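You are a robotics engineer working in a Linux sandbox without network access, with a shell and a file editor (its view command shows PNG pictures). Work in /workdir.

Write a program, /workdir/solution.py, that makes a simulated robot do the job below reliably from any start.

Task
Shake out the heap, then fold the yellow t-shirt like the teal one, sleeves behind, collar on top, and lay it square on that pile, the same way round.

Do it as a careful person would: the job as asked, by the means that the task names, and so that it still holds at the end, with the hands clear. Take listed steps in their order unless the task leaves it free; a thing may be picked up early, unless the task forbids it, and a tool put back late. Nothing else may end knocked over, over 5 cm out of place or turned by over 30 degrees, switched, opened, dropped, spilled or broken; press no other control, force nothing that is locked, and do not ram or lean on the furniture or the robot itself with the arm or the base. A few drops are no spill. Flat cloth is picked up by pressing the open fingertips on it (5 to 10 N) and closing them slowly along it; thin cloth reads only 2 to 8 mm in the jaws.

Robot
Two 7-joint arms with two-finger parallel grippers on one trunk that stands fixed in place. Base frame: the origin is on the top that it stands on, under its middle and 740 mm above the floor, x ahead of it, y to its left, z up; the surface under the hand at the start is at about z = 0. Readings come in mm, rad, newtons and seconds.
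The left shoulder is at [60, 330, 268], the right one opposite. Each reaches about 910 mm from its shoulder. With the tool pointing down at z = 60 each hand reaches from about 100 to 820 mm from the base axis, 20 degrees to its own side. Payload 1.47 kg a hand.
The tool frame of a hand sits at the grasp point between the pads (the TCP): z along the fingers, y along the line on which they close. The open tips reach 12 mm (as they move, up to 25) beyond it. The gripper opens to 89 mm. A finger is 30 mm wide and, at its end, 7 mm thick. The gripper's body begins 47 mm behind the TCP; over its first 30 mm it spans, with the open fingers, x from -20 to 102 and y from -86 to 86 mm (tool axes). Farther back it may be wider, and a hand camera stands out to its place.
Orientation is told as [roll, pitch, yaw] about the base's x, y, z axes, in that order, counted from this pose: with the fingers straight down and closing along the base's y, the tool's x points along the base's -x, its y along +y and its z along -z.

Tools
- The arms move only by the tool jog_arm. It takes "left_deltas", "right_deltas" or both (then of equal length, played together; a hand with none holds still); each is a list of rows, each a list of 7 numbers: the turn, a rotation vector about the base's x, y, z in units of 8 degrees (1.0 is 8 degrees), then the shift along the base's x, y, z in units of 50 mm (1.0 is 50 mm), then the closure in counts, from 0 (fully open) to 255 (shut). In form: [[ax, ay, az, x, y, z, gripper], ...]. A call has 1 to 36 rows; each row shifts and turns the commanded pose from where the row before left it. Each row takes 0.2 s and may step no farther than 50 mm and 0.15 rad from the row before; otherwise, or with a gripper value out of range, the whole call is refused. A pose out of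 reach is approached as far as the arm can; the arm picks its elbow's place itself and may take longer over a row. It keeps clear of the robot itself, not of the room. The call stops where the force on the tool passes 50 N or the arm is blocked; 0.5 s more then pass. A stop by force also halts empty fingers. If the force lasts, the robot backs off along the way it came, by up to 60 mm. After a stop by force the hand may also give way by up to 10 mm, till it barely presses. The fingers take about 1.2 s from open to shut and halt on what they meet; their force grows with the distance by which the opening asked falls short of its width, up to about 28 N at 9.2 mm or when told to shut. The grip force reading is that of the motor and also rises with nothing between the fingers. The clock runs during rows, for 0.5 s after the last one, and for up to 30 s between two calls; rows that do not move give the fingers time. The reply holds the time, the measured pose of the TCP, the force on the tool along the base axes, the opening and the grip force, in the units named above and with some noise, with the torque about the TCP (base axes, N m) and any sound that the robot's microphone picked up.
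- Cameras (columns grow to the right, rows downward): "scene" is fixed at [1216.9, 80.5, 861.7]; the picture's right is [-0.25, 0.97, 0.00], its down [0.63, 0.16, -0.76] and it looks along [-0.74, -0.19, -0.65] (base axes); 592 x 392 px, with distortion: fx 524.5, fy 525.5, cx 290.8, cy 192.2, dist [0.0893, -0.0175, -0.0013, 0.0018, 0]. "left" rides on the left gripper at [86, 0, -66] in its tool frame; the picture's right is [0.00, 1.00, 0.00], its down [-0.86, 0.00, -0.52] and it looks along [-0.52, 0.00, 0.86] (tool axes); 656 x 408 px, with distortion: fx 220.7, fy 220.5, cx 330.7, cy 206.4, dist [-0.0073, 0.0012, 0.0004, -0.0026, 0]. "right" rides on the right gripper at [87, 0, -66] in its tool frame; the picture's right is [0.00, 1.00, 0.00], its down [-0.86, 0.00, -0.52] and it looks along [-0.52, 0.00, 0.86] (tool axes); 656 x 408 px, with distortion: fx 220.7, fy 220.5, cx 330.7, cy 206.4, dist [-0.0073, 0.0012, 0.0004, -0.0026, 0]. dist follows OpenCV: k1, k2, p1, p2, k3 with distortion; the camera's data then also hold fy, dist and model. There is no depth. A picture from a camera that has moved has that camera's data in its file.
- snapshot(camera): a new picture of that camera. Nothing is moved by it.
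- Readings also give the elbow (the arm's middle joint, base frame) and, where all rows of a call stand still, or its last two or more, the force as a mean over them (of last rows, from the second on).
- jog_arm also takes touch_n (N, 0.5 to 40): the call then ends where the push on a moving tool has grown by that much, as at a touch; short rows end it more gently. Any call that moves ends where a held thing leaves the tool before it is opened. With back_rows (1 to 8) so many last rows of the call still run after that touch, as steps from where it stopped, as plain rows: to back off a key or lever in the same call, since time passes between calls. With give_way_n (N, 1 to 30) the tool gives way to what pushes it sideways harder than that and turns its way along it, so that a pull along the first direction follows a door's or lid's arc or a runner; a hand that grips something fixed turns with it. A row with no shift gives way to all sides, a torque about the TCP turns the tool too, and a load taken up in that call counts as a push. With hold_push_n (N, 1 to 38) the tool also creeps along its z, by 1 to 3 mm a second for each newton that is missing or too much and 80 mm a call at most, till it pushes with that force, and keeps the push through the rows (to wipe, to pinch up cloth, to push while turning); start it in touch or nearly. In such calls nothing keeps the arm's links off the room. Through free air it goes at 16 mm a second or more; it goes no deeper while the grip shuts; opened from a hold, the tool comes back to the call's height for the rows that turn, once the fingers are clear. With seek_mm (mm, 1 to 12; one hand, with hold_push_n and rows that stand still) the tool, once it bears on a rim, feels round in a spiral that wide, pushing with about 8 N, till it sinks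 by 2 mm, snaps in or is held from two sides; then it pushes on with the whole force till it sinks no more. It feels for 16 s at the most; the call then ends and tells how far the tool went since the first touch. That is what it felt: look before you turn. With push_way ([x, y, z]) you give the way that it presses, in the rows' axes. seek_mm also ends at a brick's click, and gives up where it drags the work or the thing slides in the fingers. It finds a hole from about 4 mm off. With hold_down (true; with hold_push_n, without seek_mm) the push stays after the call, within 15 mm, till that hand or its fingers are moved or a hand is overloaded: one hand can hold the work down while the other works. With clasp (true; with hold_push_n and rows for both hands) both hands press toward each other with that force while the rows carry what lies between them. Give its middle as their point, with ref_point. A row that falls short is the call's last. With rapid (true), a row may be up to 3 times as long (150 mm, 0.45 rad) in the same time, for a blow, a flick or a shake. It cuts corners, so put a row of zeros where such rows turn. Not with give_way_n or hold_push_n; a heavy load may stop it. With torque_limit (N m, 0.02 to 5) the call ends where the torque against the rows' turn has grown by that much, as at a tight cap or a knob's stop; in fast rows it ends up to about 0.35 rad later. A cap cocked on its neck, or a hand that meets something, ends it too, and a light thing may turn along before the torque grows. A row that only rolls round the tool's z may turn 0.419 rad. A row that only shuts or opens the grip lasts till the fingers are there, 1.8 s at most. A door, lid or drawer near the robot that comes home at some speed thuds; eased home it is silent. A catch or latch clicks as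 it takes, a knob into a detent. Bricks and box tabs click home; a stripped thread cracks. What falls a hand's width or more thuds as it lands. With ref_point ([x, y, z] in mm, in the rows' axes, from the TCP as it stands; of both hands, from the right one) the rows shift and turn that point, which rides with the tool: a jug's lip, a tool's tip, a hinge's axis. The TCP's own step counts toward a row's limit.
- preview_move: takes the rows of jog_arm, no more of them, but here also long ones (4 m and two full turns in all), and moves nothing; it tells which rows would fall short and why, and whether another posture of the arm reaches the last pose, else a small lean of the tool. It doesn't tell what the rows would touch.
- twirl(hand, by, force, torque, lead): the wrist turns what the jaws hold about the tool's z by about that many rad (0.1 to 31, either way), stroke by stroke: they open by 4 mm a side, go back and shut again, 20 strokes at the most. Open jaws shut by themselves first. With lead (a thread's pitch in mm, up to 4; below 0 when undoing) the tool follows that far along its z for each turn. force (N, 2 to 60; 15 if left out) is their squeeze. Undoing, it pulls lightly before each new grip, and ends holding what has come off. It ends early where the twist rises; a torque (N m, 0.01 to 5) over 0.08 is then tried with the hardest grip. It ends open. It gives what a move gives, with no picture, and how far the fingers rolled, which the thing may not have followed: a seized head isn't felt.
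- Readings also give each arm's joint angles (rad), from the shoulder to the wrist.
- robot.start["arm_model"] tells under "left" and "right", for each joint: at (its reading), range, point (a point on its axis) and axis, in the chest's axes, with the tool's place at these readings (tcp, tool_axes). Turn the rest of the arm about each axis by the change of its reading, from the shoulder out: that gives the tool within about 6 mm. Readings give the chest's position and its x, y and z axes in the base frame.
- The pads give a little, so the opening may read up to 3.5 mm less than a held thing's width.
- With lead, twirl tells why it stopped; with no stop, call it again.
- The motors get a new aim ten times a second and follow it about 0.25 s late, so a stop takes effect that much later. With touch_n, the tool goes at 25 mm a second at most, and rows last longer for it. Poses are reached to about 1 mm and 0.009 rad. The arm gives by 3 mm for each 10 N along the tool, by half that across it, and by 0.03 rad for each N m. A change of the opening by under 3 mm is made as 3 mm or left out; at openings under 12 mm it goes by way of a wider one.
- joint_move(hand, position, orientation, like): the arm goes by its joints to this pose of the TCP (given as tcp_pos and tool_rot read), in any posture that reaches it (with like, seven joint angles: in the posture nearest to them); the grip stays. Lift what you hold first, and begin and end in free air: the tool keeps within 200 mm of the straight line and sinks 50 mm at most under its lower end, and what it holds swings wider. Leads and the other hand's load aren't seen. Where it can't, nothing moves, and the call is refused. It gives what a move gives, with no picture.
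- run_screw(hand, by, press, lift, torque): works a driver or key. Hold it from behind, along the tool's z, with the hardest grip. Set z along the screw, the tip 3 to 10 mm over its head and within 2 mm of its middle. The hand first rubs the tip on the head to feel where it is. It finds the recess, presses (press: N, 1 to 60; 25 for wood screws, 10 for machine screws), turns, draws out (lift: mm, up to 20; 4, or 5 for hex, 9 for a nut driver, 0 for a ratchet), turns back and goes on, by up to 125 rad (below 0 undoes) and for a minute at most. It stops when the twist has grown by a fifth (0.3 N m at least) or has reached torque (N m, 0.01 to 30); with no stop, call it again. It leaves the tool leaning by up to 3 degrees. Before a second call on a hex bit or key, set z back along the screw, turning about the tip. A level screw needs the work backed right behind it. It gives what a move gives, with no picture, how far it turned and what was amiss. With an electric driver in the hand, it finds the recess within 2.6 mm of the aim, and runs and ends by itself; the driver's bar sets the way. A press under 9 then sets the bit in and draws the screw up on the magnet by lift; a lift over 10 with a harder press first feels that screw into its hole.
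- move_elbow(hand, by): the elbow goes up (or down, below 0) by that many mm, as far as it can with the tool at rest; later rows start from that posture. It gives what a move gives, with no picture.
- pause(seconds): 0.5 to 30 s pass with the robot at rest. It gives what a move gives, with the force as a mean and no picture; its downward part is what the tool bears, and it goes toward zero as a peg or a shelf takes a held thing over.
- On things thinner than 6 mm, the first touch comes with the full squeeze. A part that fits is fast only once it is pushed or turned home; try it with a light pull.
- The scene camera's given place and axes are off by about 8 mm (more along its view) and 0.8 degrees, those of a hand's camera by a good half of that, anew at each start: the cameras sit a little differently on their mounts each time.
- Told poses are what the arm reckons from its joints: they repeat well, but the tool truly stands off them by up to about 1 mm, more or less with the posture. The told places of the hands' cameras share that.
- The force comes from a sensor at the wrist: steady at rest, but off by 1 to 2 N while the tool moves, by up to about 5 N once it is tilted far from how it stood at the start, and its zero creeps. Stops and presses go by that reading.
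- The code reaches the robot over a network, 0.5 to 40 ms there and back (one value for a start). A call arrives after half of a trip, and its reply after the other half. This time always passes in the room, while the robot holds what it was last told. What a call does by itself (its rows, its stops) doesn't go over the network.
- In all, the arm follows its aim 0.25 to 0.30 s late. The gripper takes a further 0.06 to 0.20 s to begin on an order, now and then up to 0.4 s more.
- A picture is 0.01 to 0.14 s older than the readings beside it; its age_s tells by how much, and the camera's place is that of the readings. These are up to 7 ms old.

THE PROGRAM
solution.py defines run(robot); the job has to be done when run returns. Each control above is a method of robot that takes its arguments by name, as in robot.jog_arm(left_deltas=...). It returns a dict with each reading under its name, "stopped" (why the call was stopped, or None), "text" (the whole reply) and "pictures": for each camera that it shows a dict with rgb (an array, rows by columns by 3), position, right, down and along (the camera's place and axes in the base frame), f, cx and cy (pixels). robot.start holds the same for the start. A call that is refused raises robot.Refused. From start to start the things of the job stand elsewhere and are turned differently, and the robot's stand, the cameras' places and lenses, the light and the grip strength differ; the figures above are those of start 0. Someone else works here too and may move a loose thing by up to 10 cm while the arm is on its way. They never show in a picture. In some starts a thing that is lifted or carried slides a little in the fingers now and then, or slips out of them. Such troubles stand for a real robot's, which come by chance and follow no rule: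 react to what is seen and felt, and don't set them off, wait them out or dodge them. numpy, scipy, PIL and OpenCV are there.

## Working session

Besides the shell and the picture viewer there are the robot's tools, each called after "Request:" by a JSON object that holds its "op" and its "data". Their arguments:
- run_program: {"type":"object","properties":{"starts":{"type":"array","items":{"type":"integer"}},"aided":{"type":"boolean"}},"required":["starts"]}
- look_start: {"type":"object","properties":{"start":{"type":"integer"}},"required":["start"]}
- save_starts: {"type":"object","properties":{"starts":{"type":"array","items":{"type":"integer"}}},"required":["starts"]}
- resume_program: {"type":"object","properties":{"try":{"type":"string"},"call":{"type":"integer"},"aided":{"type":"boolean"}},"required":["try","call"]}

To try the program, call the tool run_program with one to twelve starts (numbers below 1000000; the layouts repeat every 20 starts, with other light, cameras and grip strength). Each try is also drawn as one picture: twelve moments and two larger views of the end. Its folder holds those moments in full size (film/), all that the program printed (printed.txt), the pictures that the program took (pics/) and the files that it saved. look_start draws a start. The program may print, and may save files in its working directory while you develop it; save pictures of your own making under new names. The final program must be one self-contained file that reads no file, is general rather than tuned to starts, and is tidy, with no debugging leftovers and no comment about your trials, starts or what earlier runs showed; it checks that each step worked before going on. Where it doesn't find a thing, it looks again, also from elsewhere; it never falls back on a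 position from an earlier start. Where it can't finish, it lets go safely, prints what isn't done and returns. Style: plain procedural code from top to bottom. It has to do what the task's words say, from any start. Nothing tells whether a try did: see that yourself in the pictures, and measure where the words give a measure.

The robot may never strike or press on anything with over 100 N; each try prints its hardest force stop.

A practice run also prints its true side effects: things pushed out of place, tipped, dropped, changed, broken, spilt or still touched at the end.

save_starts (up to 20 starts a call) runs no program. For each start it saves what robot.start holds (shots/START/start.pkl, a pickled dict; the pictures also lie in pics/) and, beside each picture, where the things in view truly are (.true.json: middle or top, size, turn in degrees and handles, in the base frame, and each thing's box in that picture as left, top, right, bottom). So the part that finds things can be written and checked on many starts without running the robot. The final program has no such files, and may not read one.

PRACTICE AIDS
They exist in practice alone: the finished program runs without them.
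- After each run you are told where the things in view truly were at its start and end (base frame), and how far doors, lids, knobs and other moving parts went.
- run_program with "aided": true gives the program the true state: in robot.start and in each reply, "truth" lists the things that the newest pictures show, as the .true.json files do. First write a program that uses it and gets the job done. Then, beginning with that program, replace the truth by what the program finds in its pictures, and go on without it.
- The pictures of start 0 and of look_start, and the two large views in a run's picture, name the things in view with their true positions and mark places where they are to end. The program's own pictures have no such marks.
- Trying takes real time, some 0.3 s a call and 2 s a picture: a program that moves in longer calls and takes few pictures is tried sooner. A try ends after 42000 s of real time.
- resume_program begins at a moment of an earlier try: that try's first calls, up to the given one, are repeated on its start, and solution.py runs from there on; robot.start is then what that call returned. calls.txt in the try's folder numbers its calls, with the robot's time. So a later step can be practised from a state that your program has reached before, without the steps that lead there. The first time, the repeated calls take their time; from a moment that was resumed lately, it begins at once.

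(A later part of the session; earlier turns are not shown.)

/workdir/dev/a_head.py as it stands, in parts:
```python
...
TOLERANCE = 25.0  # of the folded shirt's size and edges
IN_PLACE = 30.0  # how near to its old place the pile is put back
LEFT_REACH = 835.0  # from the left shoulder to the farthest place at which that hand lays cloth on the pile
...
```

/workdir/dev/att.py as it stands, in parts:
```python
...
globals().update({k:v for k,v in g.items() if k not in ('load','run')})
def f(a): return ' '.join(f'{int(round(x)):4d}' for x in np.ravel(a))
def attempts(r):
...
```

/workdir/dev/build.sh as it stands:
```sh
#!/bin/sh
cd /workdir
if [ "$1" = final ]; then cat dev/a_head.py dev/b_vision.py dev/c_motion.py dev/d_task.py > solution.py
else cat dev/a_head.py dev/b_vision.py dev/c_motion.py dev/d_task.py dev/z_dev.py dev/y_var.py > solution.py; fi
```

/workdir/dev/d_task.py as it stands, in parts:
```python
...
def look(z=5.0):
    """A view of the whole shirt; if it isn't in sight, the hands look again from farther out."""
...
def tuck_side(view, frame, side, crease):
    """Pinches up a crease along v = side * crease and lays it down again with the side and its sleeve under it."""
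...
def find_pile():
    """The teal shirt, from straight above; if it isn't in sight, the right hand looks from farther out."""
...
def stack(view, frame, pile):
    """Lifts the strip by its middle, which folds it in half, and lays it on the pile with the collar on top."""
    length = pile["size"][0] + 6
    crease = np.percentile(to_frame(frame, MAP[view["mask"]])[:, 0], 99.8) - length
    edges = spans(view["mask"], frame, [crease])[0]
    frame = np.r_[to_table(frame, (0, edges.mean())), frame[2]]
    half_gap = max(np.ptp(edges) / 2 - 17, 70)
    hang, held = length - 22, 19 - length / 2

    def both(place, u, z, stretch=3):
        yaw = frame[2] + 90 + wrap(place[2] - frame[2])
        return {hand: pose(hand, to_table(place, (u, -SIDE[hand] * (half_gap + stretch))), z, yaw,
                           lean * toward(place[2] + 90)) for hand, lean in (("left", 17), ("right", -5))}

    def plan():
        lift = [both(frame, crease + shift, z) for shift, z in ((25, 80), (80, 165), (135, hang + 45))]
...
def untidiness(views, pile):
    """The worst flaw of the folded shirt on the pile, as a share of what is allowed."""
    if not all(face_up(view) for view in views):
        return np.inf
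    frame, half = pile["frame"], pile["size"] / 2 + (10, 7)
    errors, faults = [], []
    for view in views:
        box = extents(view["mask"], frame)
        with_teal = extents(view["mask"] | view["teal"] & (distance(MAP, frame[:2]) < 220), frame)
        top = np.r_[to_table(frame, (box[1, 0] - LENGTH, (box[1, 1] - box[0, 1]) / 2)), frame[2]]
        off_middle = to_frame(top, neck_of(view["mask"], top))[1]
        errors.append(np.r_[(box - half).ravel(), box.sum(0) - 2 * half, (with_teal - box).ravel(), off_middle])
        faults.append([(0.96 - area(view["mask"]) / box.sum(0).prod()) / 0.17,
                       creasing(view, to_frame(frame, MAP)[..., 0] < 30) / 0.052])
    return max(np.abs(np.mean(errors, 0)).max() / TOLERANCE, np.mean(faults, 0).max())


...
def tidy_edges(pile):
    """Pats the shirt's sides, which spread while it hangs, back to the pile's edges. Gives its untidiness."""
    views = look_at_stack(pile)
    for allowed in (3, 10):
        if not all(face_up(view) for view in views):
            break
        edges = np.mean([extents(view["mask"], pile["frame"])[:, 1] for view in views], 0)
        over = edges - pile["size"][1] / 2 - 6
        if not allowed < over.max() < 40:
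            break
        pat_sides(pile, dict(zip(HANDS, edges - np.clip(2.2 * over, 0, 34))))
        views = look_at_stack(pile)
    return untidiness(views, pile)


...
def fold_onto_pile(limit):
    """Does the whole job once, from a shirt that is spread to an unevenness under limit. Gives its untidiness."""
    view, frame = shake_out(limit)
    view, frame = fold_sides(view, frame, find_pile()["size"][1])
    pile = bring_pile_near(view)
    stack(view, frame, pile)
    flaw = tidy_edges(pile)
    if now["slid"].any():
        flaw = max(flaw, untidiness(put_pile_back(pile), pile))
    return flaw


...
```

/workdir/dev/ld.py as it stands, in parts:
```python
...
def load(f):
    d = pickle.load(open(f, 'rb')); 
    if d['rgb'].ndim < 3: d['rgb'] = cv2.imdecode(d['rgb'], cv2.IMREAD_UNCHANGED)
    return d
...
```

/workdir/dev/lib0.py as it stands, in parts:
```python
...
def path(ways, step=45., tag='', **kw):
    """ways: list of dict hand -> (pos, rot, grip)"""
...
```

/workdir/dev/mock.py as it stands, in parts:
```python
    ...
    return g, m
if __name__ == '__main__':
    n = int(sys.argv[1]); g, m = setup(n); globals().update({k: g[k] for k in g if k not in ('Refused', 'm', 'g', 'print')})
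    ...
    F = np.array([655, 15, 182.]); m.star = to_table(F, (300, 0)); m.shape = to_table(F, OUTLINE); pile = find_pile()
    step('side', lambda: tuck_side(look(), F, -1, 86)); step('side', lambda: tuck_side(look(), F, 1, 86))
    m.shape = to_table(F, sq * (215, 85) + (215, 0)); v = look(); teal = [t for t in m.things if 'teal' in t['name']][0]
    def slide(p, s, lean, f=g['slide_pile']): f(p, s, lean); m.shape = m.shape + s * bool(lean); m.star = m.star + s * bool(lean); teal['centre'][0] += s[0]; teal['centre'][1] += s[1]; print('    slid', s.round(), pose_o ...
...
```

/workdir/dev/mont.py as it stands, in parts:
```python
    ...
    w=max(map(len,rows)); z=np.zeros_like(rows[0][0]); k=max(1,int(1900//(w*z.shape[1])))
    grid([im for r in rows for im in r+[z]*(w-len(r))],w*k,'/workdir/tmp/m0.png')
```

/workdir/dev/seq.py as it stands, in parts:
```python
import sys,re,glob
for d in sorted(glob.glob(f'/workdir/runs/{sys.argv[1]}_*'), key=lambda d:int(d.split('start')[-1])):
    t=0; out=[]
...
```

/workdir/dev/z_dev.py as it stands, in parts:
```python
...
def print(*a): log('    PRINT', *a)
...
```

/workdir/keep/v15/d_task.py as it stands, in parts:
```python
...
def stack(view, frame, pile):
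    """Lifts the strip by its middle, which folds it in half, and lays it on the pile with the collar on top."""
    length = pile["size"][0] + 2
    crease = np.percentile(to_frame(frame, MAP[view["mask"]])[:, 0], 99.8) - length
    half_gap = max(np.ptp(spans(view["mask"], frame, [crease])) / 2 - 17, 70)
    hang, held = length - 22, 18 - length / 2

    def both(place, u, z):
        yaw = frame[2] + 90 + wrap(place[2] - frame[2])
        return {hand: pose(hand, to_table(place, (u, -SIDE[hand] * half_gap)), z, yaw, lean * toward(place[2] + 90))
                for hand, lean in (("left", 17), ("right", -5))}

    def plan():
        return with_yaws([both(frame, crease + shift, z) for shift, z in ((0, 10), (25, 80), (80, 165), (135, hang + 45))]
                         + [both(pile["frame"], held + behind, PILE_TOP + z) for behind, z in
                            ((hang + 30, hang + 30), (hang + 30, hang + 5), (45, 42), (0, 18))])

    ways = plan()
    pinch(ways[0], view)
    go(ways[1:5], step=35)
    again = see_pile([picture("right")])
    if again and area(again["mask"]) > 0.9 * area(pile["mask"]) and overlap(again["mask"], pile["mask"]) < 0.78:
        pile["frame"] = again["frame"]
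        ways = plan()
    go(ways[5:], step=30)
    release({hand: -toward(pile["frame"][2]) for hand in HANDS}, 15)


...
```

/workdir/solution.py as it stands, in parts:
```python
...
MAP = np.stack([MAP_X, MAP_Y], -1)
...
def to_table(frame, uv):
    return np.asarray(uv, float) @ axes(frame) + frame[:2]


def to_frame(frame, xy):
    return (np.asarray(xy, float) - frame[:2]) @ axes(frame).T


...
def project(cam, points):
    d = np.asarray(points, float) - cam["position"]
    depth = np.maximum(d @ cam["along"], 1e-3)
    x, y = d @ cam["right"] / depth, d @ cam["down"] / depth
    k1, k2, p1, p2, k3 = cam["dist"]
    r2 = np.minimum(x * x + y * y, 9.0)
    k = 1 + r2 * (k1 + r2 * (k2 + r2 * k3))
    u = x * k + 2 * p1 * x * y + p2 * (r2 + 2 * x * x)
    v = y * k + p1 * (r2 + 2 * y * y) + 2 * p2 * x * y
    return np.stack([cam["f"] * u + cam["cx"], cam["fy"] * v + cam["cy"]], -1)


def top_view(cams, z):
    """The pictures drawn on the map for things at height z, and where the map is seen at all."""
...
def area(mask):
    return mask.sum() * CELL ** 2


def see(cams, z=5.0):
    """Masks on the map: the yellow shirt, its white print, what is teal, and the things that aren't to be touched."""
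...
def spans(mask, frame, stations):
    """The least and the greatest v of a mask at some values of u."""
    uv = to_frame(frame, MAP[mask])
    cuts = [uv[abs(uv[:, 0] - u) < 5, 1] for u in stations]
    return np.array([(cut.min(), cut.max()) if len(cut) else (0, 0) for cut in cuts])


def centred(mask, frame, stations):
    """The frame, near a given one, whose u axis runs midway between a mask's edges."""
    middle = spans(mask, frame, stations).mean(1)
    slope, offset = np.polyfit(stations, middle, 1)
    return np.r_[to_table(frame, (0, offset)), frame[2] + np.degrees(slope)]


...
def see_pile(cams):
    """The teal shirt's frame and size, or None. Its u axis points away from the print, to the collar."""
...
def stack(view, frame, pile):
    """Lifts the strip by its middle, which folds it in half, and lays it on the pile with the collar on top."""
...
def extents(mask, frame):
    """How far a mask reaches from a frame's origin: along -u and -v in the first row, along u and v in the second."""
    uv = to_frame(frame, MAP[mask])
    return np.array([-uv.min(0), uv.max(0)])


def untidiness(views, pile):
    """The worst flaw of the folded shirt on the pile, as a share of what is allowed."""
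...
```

View /workdir/runs/018_start40/film.png

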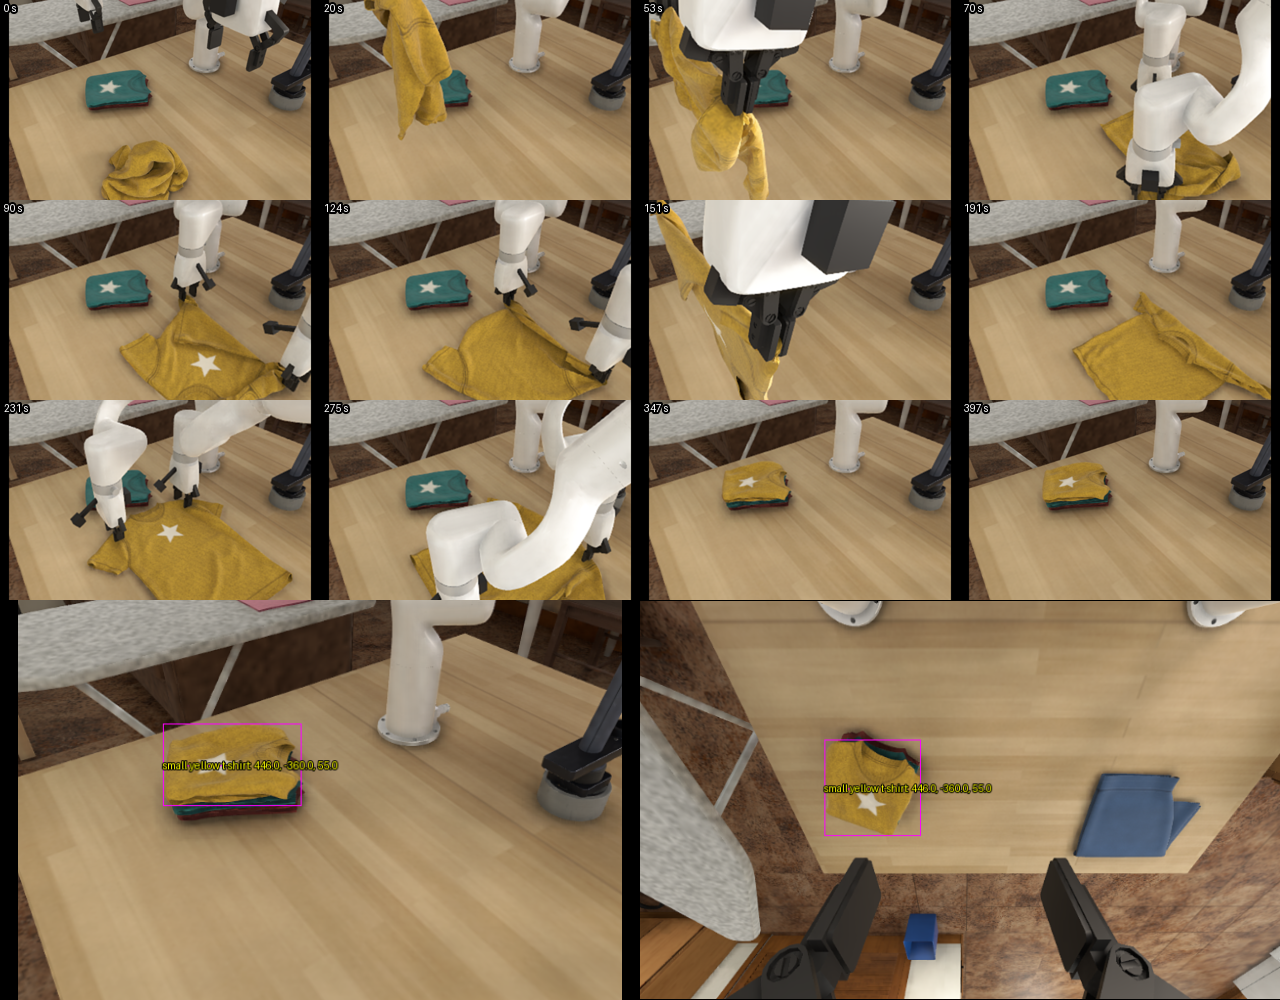

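```bash
cd /workdir; cat > dev/una.py <<'E'
"""una.py TAG [starts]: measures the stacks of unaided runs from their pics/; one row for each attempt"""
import sys,glob,json,os,numpy as np,cv2
g={}; exec(open('/workdir/keep/v18/solution.py').read(),g); globals().update({k:v for k,v in g.items() if k[0]!='_' and k!='run'})
def f(a): return ' '.join(f'{int(round(x)):4d}' for x in np.ravel(a))
def cams(r):
    out=[]
    for j in sorted(glob.glob(f'/workdir/runs/{r}/pics/*.json')):
        if 'scene' in j or 'true' in j: continue
        m={k:np.array(v) if isinstance(v,list) else v for k,v in json.load(open(j)).items()}
        m['file']=j[:-5]+'.png'; m['n']=int(os.path.basename(j).split('_')[0]); m['hand']=j[:-5].split('_')[-1]; out.append(m)
    return sorted(out,key=lambda m:m['n'])
def ld(m): return dict(m,rgb=cv2.imread(m['file'])[...,::-1].copy())
def upright(cs,z,F,half=150,s=1.0,text=''):
    U,V=np.meshgrid(np.arange(-half,half,1/s),np.arange(-half,half,1/s),indexing='ij'); P=to_table(F,np.stack([U,V],-1))
    old=g['MAP'],g['MAP_X']; g['MAP']=P; g['MAP_X']=U; rgb,_=top_view(cs,z); g['MAP'],g['MAP_X']=old
    im=np.clip(rgb*1.15,0,255).astype(np.uint8)[...,::-1].copy(); px=lambda uv:tuple(int(round((a+half)*s)) for a in uv[::-1])
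    if half<200: cv2.rectangle(im,px((-114.5,-94.5)),px((114.5,94.5)),(255,0,255),1)
    cv2.putText(im,text,(4,14),0,.45,(255,255,255),1); return im
def looks(r):
    C=cams(r); out=[]
    for i in range(len(C)-1):
        a,b=C[i],C[i+1]
        if a['hand']==b['hand']=='right' and abs(a['position'][2]-390)<8 and abs(b['position'][2]-390)<8 and a['right']@b['right']<-.9 and (not out or out[-1][0]!=i-1): out.append((i,ld(a),ld(b)))
    return C,out
def attempts(r):
    C,L=looks(r); out=[]; pile=None; first=None
    for i,a,b in L:
        one,other=see_pile([a]),see_pile([b])
        if one and other:
            pile={k:(one[k]+other[k])/2 for k in one}; first=first or pile; cur=None; pi=i
        else:
            if cur is None: cur=dict(pile=pile,looks=[],at=pi); out.append(cur)
            cur['looks'].append((a,b))
    return C,first,out
def measure(pair,pile):
    views=[see([c],56) for c in pair]; frame=pile['frame']
    box=np.mean([extents(v['mask'],frame) for v in views],0)
    p=np.mean([np.percentile(to_frame(frame,MAP[v['mask']]),[3,97],axis=0) for v in views],0)
    sp=np.mean([np.ptp(spans(v['mask'],frame,[-90,-45,0,45,80]),axis=1) for v in views],0)
    return views,box,p,sp
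if __name__=='__main__':
    ims=[]
    for d in sorted(glob.glob(f'/workdir/runs/{sys.argv[1]}_*'),key=lambda d:int(d.split('start')[-1])):
        r=d.split('/')[-1]; n=r.split('start')[-1]
        if len(sys.argv)>2 and n not in sys.argv[2].split(','): continue
        C,first,A=attempts(r)
        for a in A:
            pile=a['pile']; print(r,'pile',f(pile['frame']),f(pile['size']),'first',f(first['frame']))
            S=[i for i in range(a['at']) if C[i]['hand']=='left' and abs(C[i]['position'][2]-516)<8]
            fl=[i for i in S if area(see([ld(C[i]),ld(C[i+1])])['mask'])>1.25e5][-1:] if 0 else []
            row=[upright([ld(C[i]),ld(C[i+1])],6,np.array([430,10,180.]),270,1/1.8,f'{n} {C[i]["n"]}') for i in S[-5:] if 0]
            for pair in a['looks']:
                F=pile['frame'].copy(); views,box,p,sp=measure(pair,pile); moved=''
                if abs(box[0]-box[1]).max()>60:
                    F=np.mean([centred(v['mask'],F,np.arange(-60,61,10)) for v in views],0); F[:2]=np.mean([MAP[v['mask']].mean(0) for v in views],0)
                    F=np.mean([centred(v['mask'],np.r_[F[:2],pile['frame'][2]],np.arange(-60,61,10)) for v in views],0); F[:2]=to_table(F,np.mean([(-0.5,0.5)@extents(v['mask'],F) for v in views],0))
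                    views,box,p,sp=measure(pair,dict(pile,frame=F)); moved=f' back at {f(F)}'
                print('   edges',f(box),'size',f(box.sum(0)),'widths',f(sp),'untidy %.2f'%untidiness(views,dict(pile,frame=F)),moved)
                row.append(upright([pair[1]],56,F,text=f'{n} p{pair[1]["n"]}'+(' back' if moved else '')))
            ims+=row[:4]+[row[0]*0]*(4-len(row))
    cols=8; ims+=[ims[0]*0]*(-len(ims)%cols)
    cv2.imwrite('/workdir/tmp/m0.png',np.vstack([np.hstack(ims[i:i+cols]) for i in range(0,len(ims),cols)]))
E
python dev/una.py 018
```

```text
018_start40 pile  444 -356  158  206  172 first  443 -356  158
   edges  116  112  109  112 size  225  224 widths  170  182  200  218  215 untidy 1.52 
   edges  115  105  110  102 size  226  207 widths  173  182  196  203  191 untidy 0.85 
   edges  115  103  110  101 size  225  204 widths  173  182  195  199  188 untidy 0.71 
018_start42 pile  494 -358  174  209  174 first  490 -391  173
   edges  118  118  109   98 size  227  217 widths  183  192  201  213  206 untidy 1.16 
   edges  118  111  109   96 size  227  207 widths  183  191  201  198  197 untidy 0.76 
   edges  117  107  109   96 size  226  203 widths  184  191  199  195  191 untidy 0.63 
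   edges  119   85  104  120 size  222  205 widths  184  192  200  197  192 untidy 1.05 
018_start43 pile  514 -330  169  207  173 first  638 -432  170
   edges  117  113  110  104 size  227  217 widths  172  189  206  213  204 untidy 1.18 
   edges  118   95  109  106 size  227  200 widths  174  186  197  192  185 untidy 0.53 
   edges  118   94  109  104 size  227  198 widths  173  186  195  189  182 untidy 0.52 
   edges  115   98  115   98 size  230  195 widths  174  183  192  190  182 untidy 0.50  back at  644 -423  167
018_start44 pile  579 -337  190  206  171 first  579 -337  190
   edges  112  103  109   97 size  220  200 widths  170  178  188  198  184 untidy 0.59 
   edges  111   96  108   95 size  219  192 widths  171  178  187  185  181 untidy 0.39 
018_start45 pile  484 -358  171  206  171 first  471 -438  170
   edges  116  120  109   93 size  225  214 widths  172  181  192  208  211 untidy 1.13 
   edges  115  113  108   94 size  223  206 widths  174  179  191  203  202 untidy 0.84 
   edges  114  111  107   94 size  221  205 widths  173  179  189  201  200 untidy 0.77 
   edges  110  103  110  103 size  221  206 widths  172  179  188  201  203 untidy 0.82  back at  482 -423  174
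018_start45 pile  483 -374  175  206  172 first  471 -438  170
   edges  114  106  105  103 size  219  208 widths  177  185  196  206  204 untidy 0.90 
   edges  114  100  106   93 size  220  193 widths  179  184  192  185  179 untidy 0.53 
   edges  110   97  110   97 size  220  194 widths  177  185  192  187  185 untidy 0.50  back at  487 -440  178
018_start46 pile  556 -308  175  205  170 first  541 -458  175
   edges  112  112  105  120 size  217  232 widths  179  195  212  230  220 untidy 1.90 
   edges  111  105  107  112 size  218  216 widths  182  194  208  210  203 untidy 1.29 
   edges  111  104  107  104 size  218  208 widths  185  194  203  199  189 untidy 0.95 
   edges  109  105  109  105 size  217  209 widths  185  194  206  200  191 untidy 0.99  back at  552 -464  181
018_start46 pile  561 -312  176  205  170 first  541 -458  175
   edges  110  113  108  104 size  218  217 widths  165  181  193  213  213 untidy 1.30 
   edges  110  100  108   94 size  218  195 widths  170  180  185  190  184 untidy 0.60 
   edges  108   98  108   98 size  216  195 widths  170  180  187  191  186 untidy 0.58  back at  559 -442  177
018_start47 pile  595 -295  188  207  172 first  613 -437  188
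   edges  110  101  107  105 size  217  207 widths  164  173  187  201  203 untidy 0.81 
   edges  110   96  111   96 size  221  192 widths  166  173  185  186  189 untidy 0.50 
   edges  110   97  110   97 size  220  194 widths  166  174  186  188  192 untidy 0.50  back at  621 -428  191
018_start49 pile  499 -310  155  206  172 first  516 -410  154
   edges  116  111  101  106 size  217  217 widths  170  184  199  215  208 untidy 1.24 
   edges  115  105  101  103 size  216  207 widths  171  184  196  200  202 untidy 0.87 
   edges  116  102  101  101 size  217  202 widths  172  184  195  198  199 untidy 0.66 
   edges  109  103  109  103 size  217  205 widths  169  182  195  200  202 untidy 0.77  back at  530 -408  158
018_start50 pile  529 -363  213  210  174 first  529 -363  213
   edges  119  127  112  110 size  231  237 widths  181  197  215  232  221 untidy 1.94 
   edges  118  120  114  102 size  233  222 widths  184  198  211  210  202 untidy 1.33 
   edges  118  113  112  107 size  231  220 widths  184  198  211  210  200 untidy 1.27 
018_start50 pile  535 -370  215  209  174 first  529 -363  213
   edges  112  104  116  116 size  228  220 widths  181  189  205  220  211 untidy 1.26 
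   edges  112   99  116  109 size  228  207 widths  182  189  200  202  193 untidy 0.76 
   edges  111   97  116  104 size  227  201 widths  182  188  198  194  186 untidy 0.74 
018_start53 pile  461 -376  171  208  173 first  448 -456  170
   edges  112   97  114  112 size  226  209 widths  174  179  192  204  208 untidy 0.88 
   edges  112   95  113  101 size  224  197 widths  174  181  189  192  193 untidy 0.40 
   edges  115  100  115  100 size  230  200 widths  175  181  190  195  197 untidy 0.56  back at  453 -450  177
018_start57 pile  579 -373  214  202  169 first  607 -415  213
   edges  103  101  111  108 size  214  209 widths  162  174  190  203  205 untidy 1.05 
   edges  103   97  110   95 size  213  192 widths  163  174  186  188  184 untidy 0.45 
   edges  106   96  106   96 size  213  193 widths  165  175  187  189  182 untidy 0.50  back at  600 -403  215
018_start59 pile  523 -318  168  208  172 first  617 -378  168
   edges  114  104  109  100 size  224  203 widths  171  181  190  200  197 untidy 0.68 
   edges  113   97  111   94 size  224  191 widths  173  180  187  188  184 untidy 0.46 
   edges  112   96  112   96 size  224  192 widths  173  181  187  189  187 untidy 0.44  back at  623 -365  171
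```

View /workdir/tmp/m0.png

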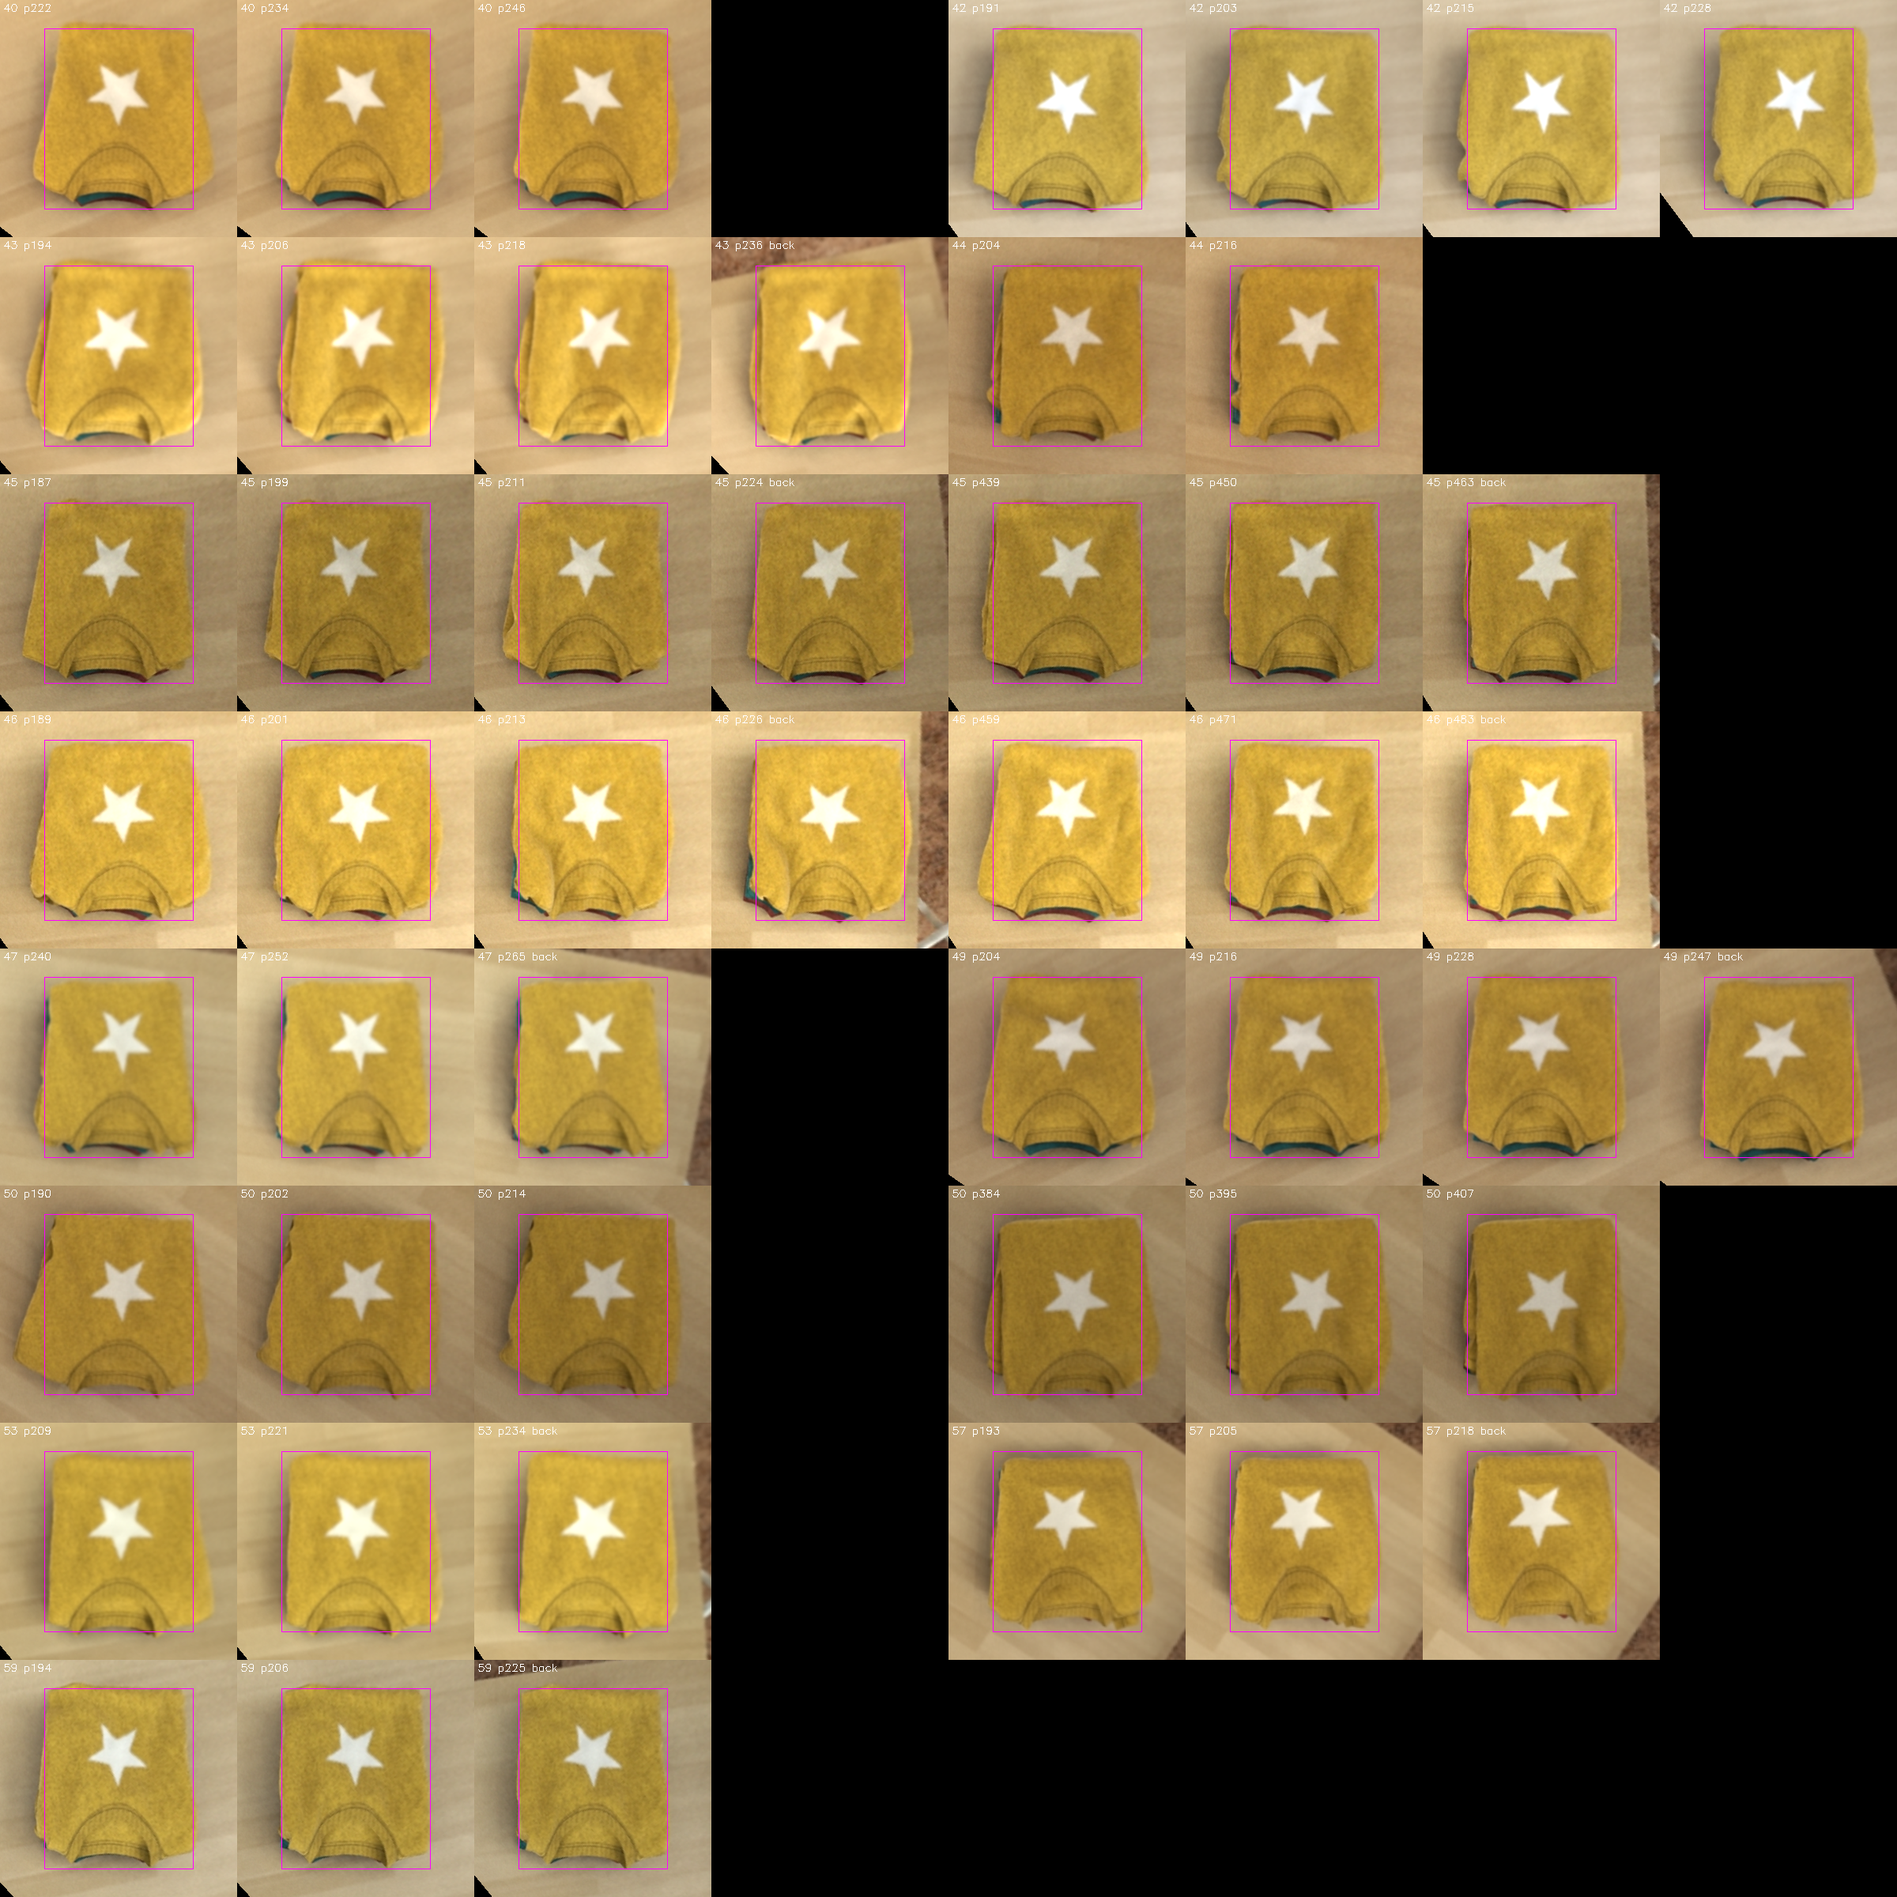

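```bash
cd /workdir; python - <<'E'
import sys; sys.path.insert(0,'/workdir/dev')
from una import *
ims=[]
for r in ('018_start44','018_start40'):
    C,L=looks(r); C,first,A=attempts(r); pile=A[-1]['pile']
    i,a,b=L[0]
    ims+=[upright([c],36,first['frame'],140,1.7,r+' teal') for c in (a,b)]
    ims+=[upright([A[-1]['looks'][-1][0]],56,pile['frame'],140,1.7,r)]
cv2.imwrite('/workdir/tmp/m1.png',np.vstack([np.hstack(ims[:3]),np.hstack(ims[3:])]))
E
```

```text
(no output)
```

View /workdir/tmp/m1.png

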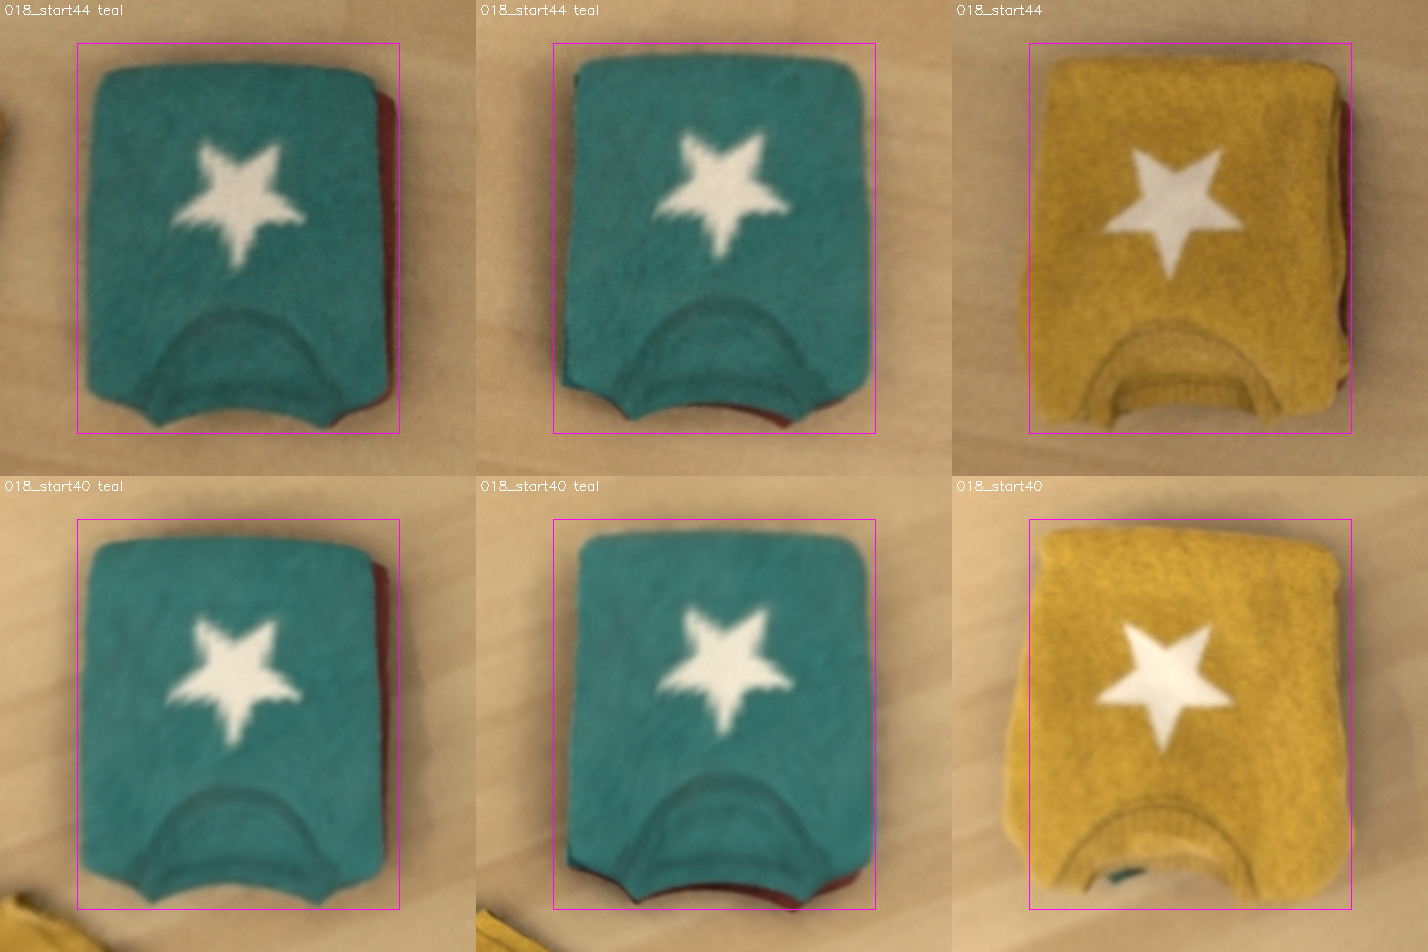

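```bash
cd /workdir; python - <<'E'
def sub(path, pairs):
    s=open(path).read()
    for a,b in pairs:
        assert s.count(a)==1,(path,a,s.count(a)); s=s.replace(a,b)
    open(path,'w').write(s)
sub('dev/a_head.py',[('IN_PLACE = 30.0','GIVE = 10.0  # the shirt is folded this much narrower than the pile, as its folds open a little when it is carried\nIN_PLACE = 30.0')])
sub('dev/d_task.py',[
('find_pile()["size"][1])','find_pile()["size"][1] - GIVE)'),
('length = pile["size"][0] + 6','length = pile["size"][0] + 2'),
('length - 22, 19 - length / 2','length - 22, 23 - length / 2'),
('pile["size"] / 2 + (10, 7)','pile["size"] / 2 + (5, 3)'),
('over = edges - pile["size"][1] / 2 - 6','over = edges - pile["size"][1] / 2 - 4'),
])
sub('dev/mock.py',[("tuck_side(look(), F, -1, 86)","tuck_side(look(), F, -1, 80)"),("tuck_side(look(), F, 1, 86)","tuck_side(look(), F, 1, 80)"),("sq * (215, 85) + (215, 0)","sq * (215, 80) + (215, 0)")])
E
sh dev/build.sh; for p in "1 8" "9 10" "12 16"; do set -- $p; (timeout 200 python dev/mock.py $1 f > tmp/mk$1.txt 2>&1 &) ; timeout 200 python dev/mock.py $2 f > tmp/mk$2.txt 2>&1; sleep 5; done; sleep 10; for n in 1 8 9 10 12 16; do echo "== $n: $(tr '\n' '|' < tmp/mk$n.txt)"; done
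sh dev/build.sh final; awk 'length>120{print FILENAME": "FNR}' solution.py; python -c "exec(open('solution.py').read())"; mkdir -p keep/v19; cp dev/[abcdyz]_*.py solution.py keep/v19/; diff keep/v18/solution.py solution.py
```

```text
== 1: side 14.6 s|side 16.6 s|near 6.1 s|stack 15.5 s|check 37.1 s|1.7956622048808766|back 6.7 s|
== 8: side 14.6 s|side 16.6 s|    slid [-16.  37.] [ 592. -536.  130.  -67.    0.    0.]|near 18.9 s|stack 16.1 s|check 37.7 s|1.82469923896132|    slid [ 16. -37.] [ 490. -295.  130.  -67.    8.  -18.]|back 12.2 s|
== 9: side 14.6 s|side 16.6 s|    slid [34. 67.] [ 480. -475.  130. -117.    0.    0.]|    slid [-58.  30.] [ 640. -388.  130. -207.    0.    0.]|near 26.6 s|stack 15.5 s|check 42.3 s|1.8094530665491642|    slid [ 58. -30.] [ 399. -264.  130.  -27.   18.   -9.]|    slid [-34. -67.] [ 583. -274.  130. -117.   -9.  -18.]|back 19.5 s|
== 10: side 14.6 s|side 16.6 s|near 6.1 s|stack 16.1 s|check 36.5 s|1.8043334546984375|back 6.7 s|
== 12: side 14.6 s|side 16.6 s|near 6.1 s|stack 16.1 s|check 42.3 s|1.7901585288725619|back 6.7 s|
== 16: side 14.8 s|side 16.6 s|    slid [ 37. 212.] [ 575. -390.  130. -100.    0.    0.]|near 20.9 s|stack 15.7 s|check 42.1 s|1.7757768992740262|    slid [ -37. -212.] [ 590. -306.  130. -100.   -3.  -20.]|back 15.0 s|
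36a37
> GIVE = 10.0  # the shirt is folded this much narrower than the pile, as its folds open a little when it is carried
851c852
<     length = pile["size"][0] + 6
---
>     length = pile["size"][0] + 2
856c857
<     hang, held = length - 22, 19 - length / 2
---
>     hang, held = length - 22, 23 - length / 2
895c896
<     frame, half = pile["frame"], pile["size"] / 2 + (10, 7)
---
>     frame, half = pile["frame"], pile["size"] / 2 + (5, 3)
927c928
<         over = edges - pile["size"][1] / 2 - 6
---
>         over = edges - pile["size"][1] / 2 - 4
972c973
<     view, frame = fold_sides(view, frame, find_pile()["size"][1])
---
>     view, frame = fold_sides(view, frame, find_pile()["size"][1] - GIVE)
```

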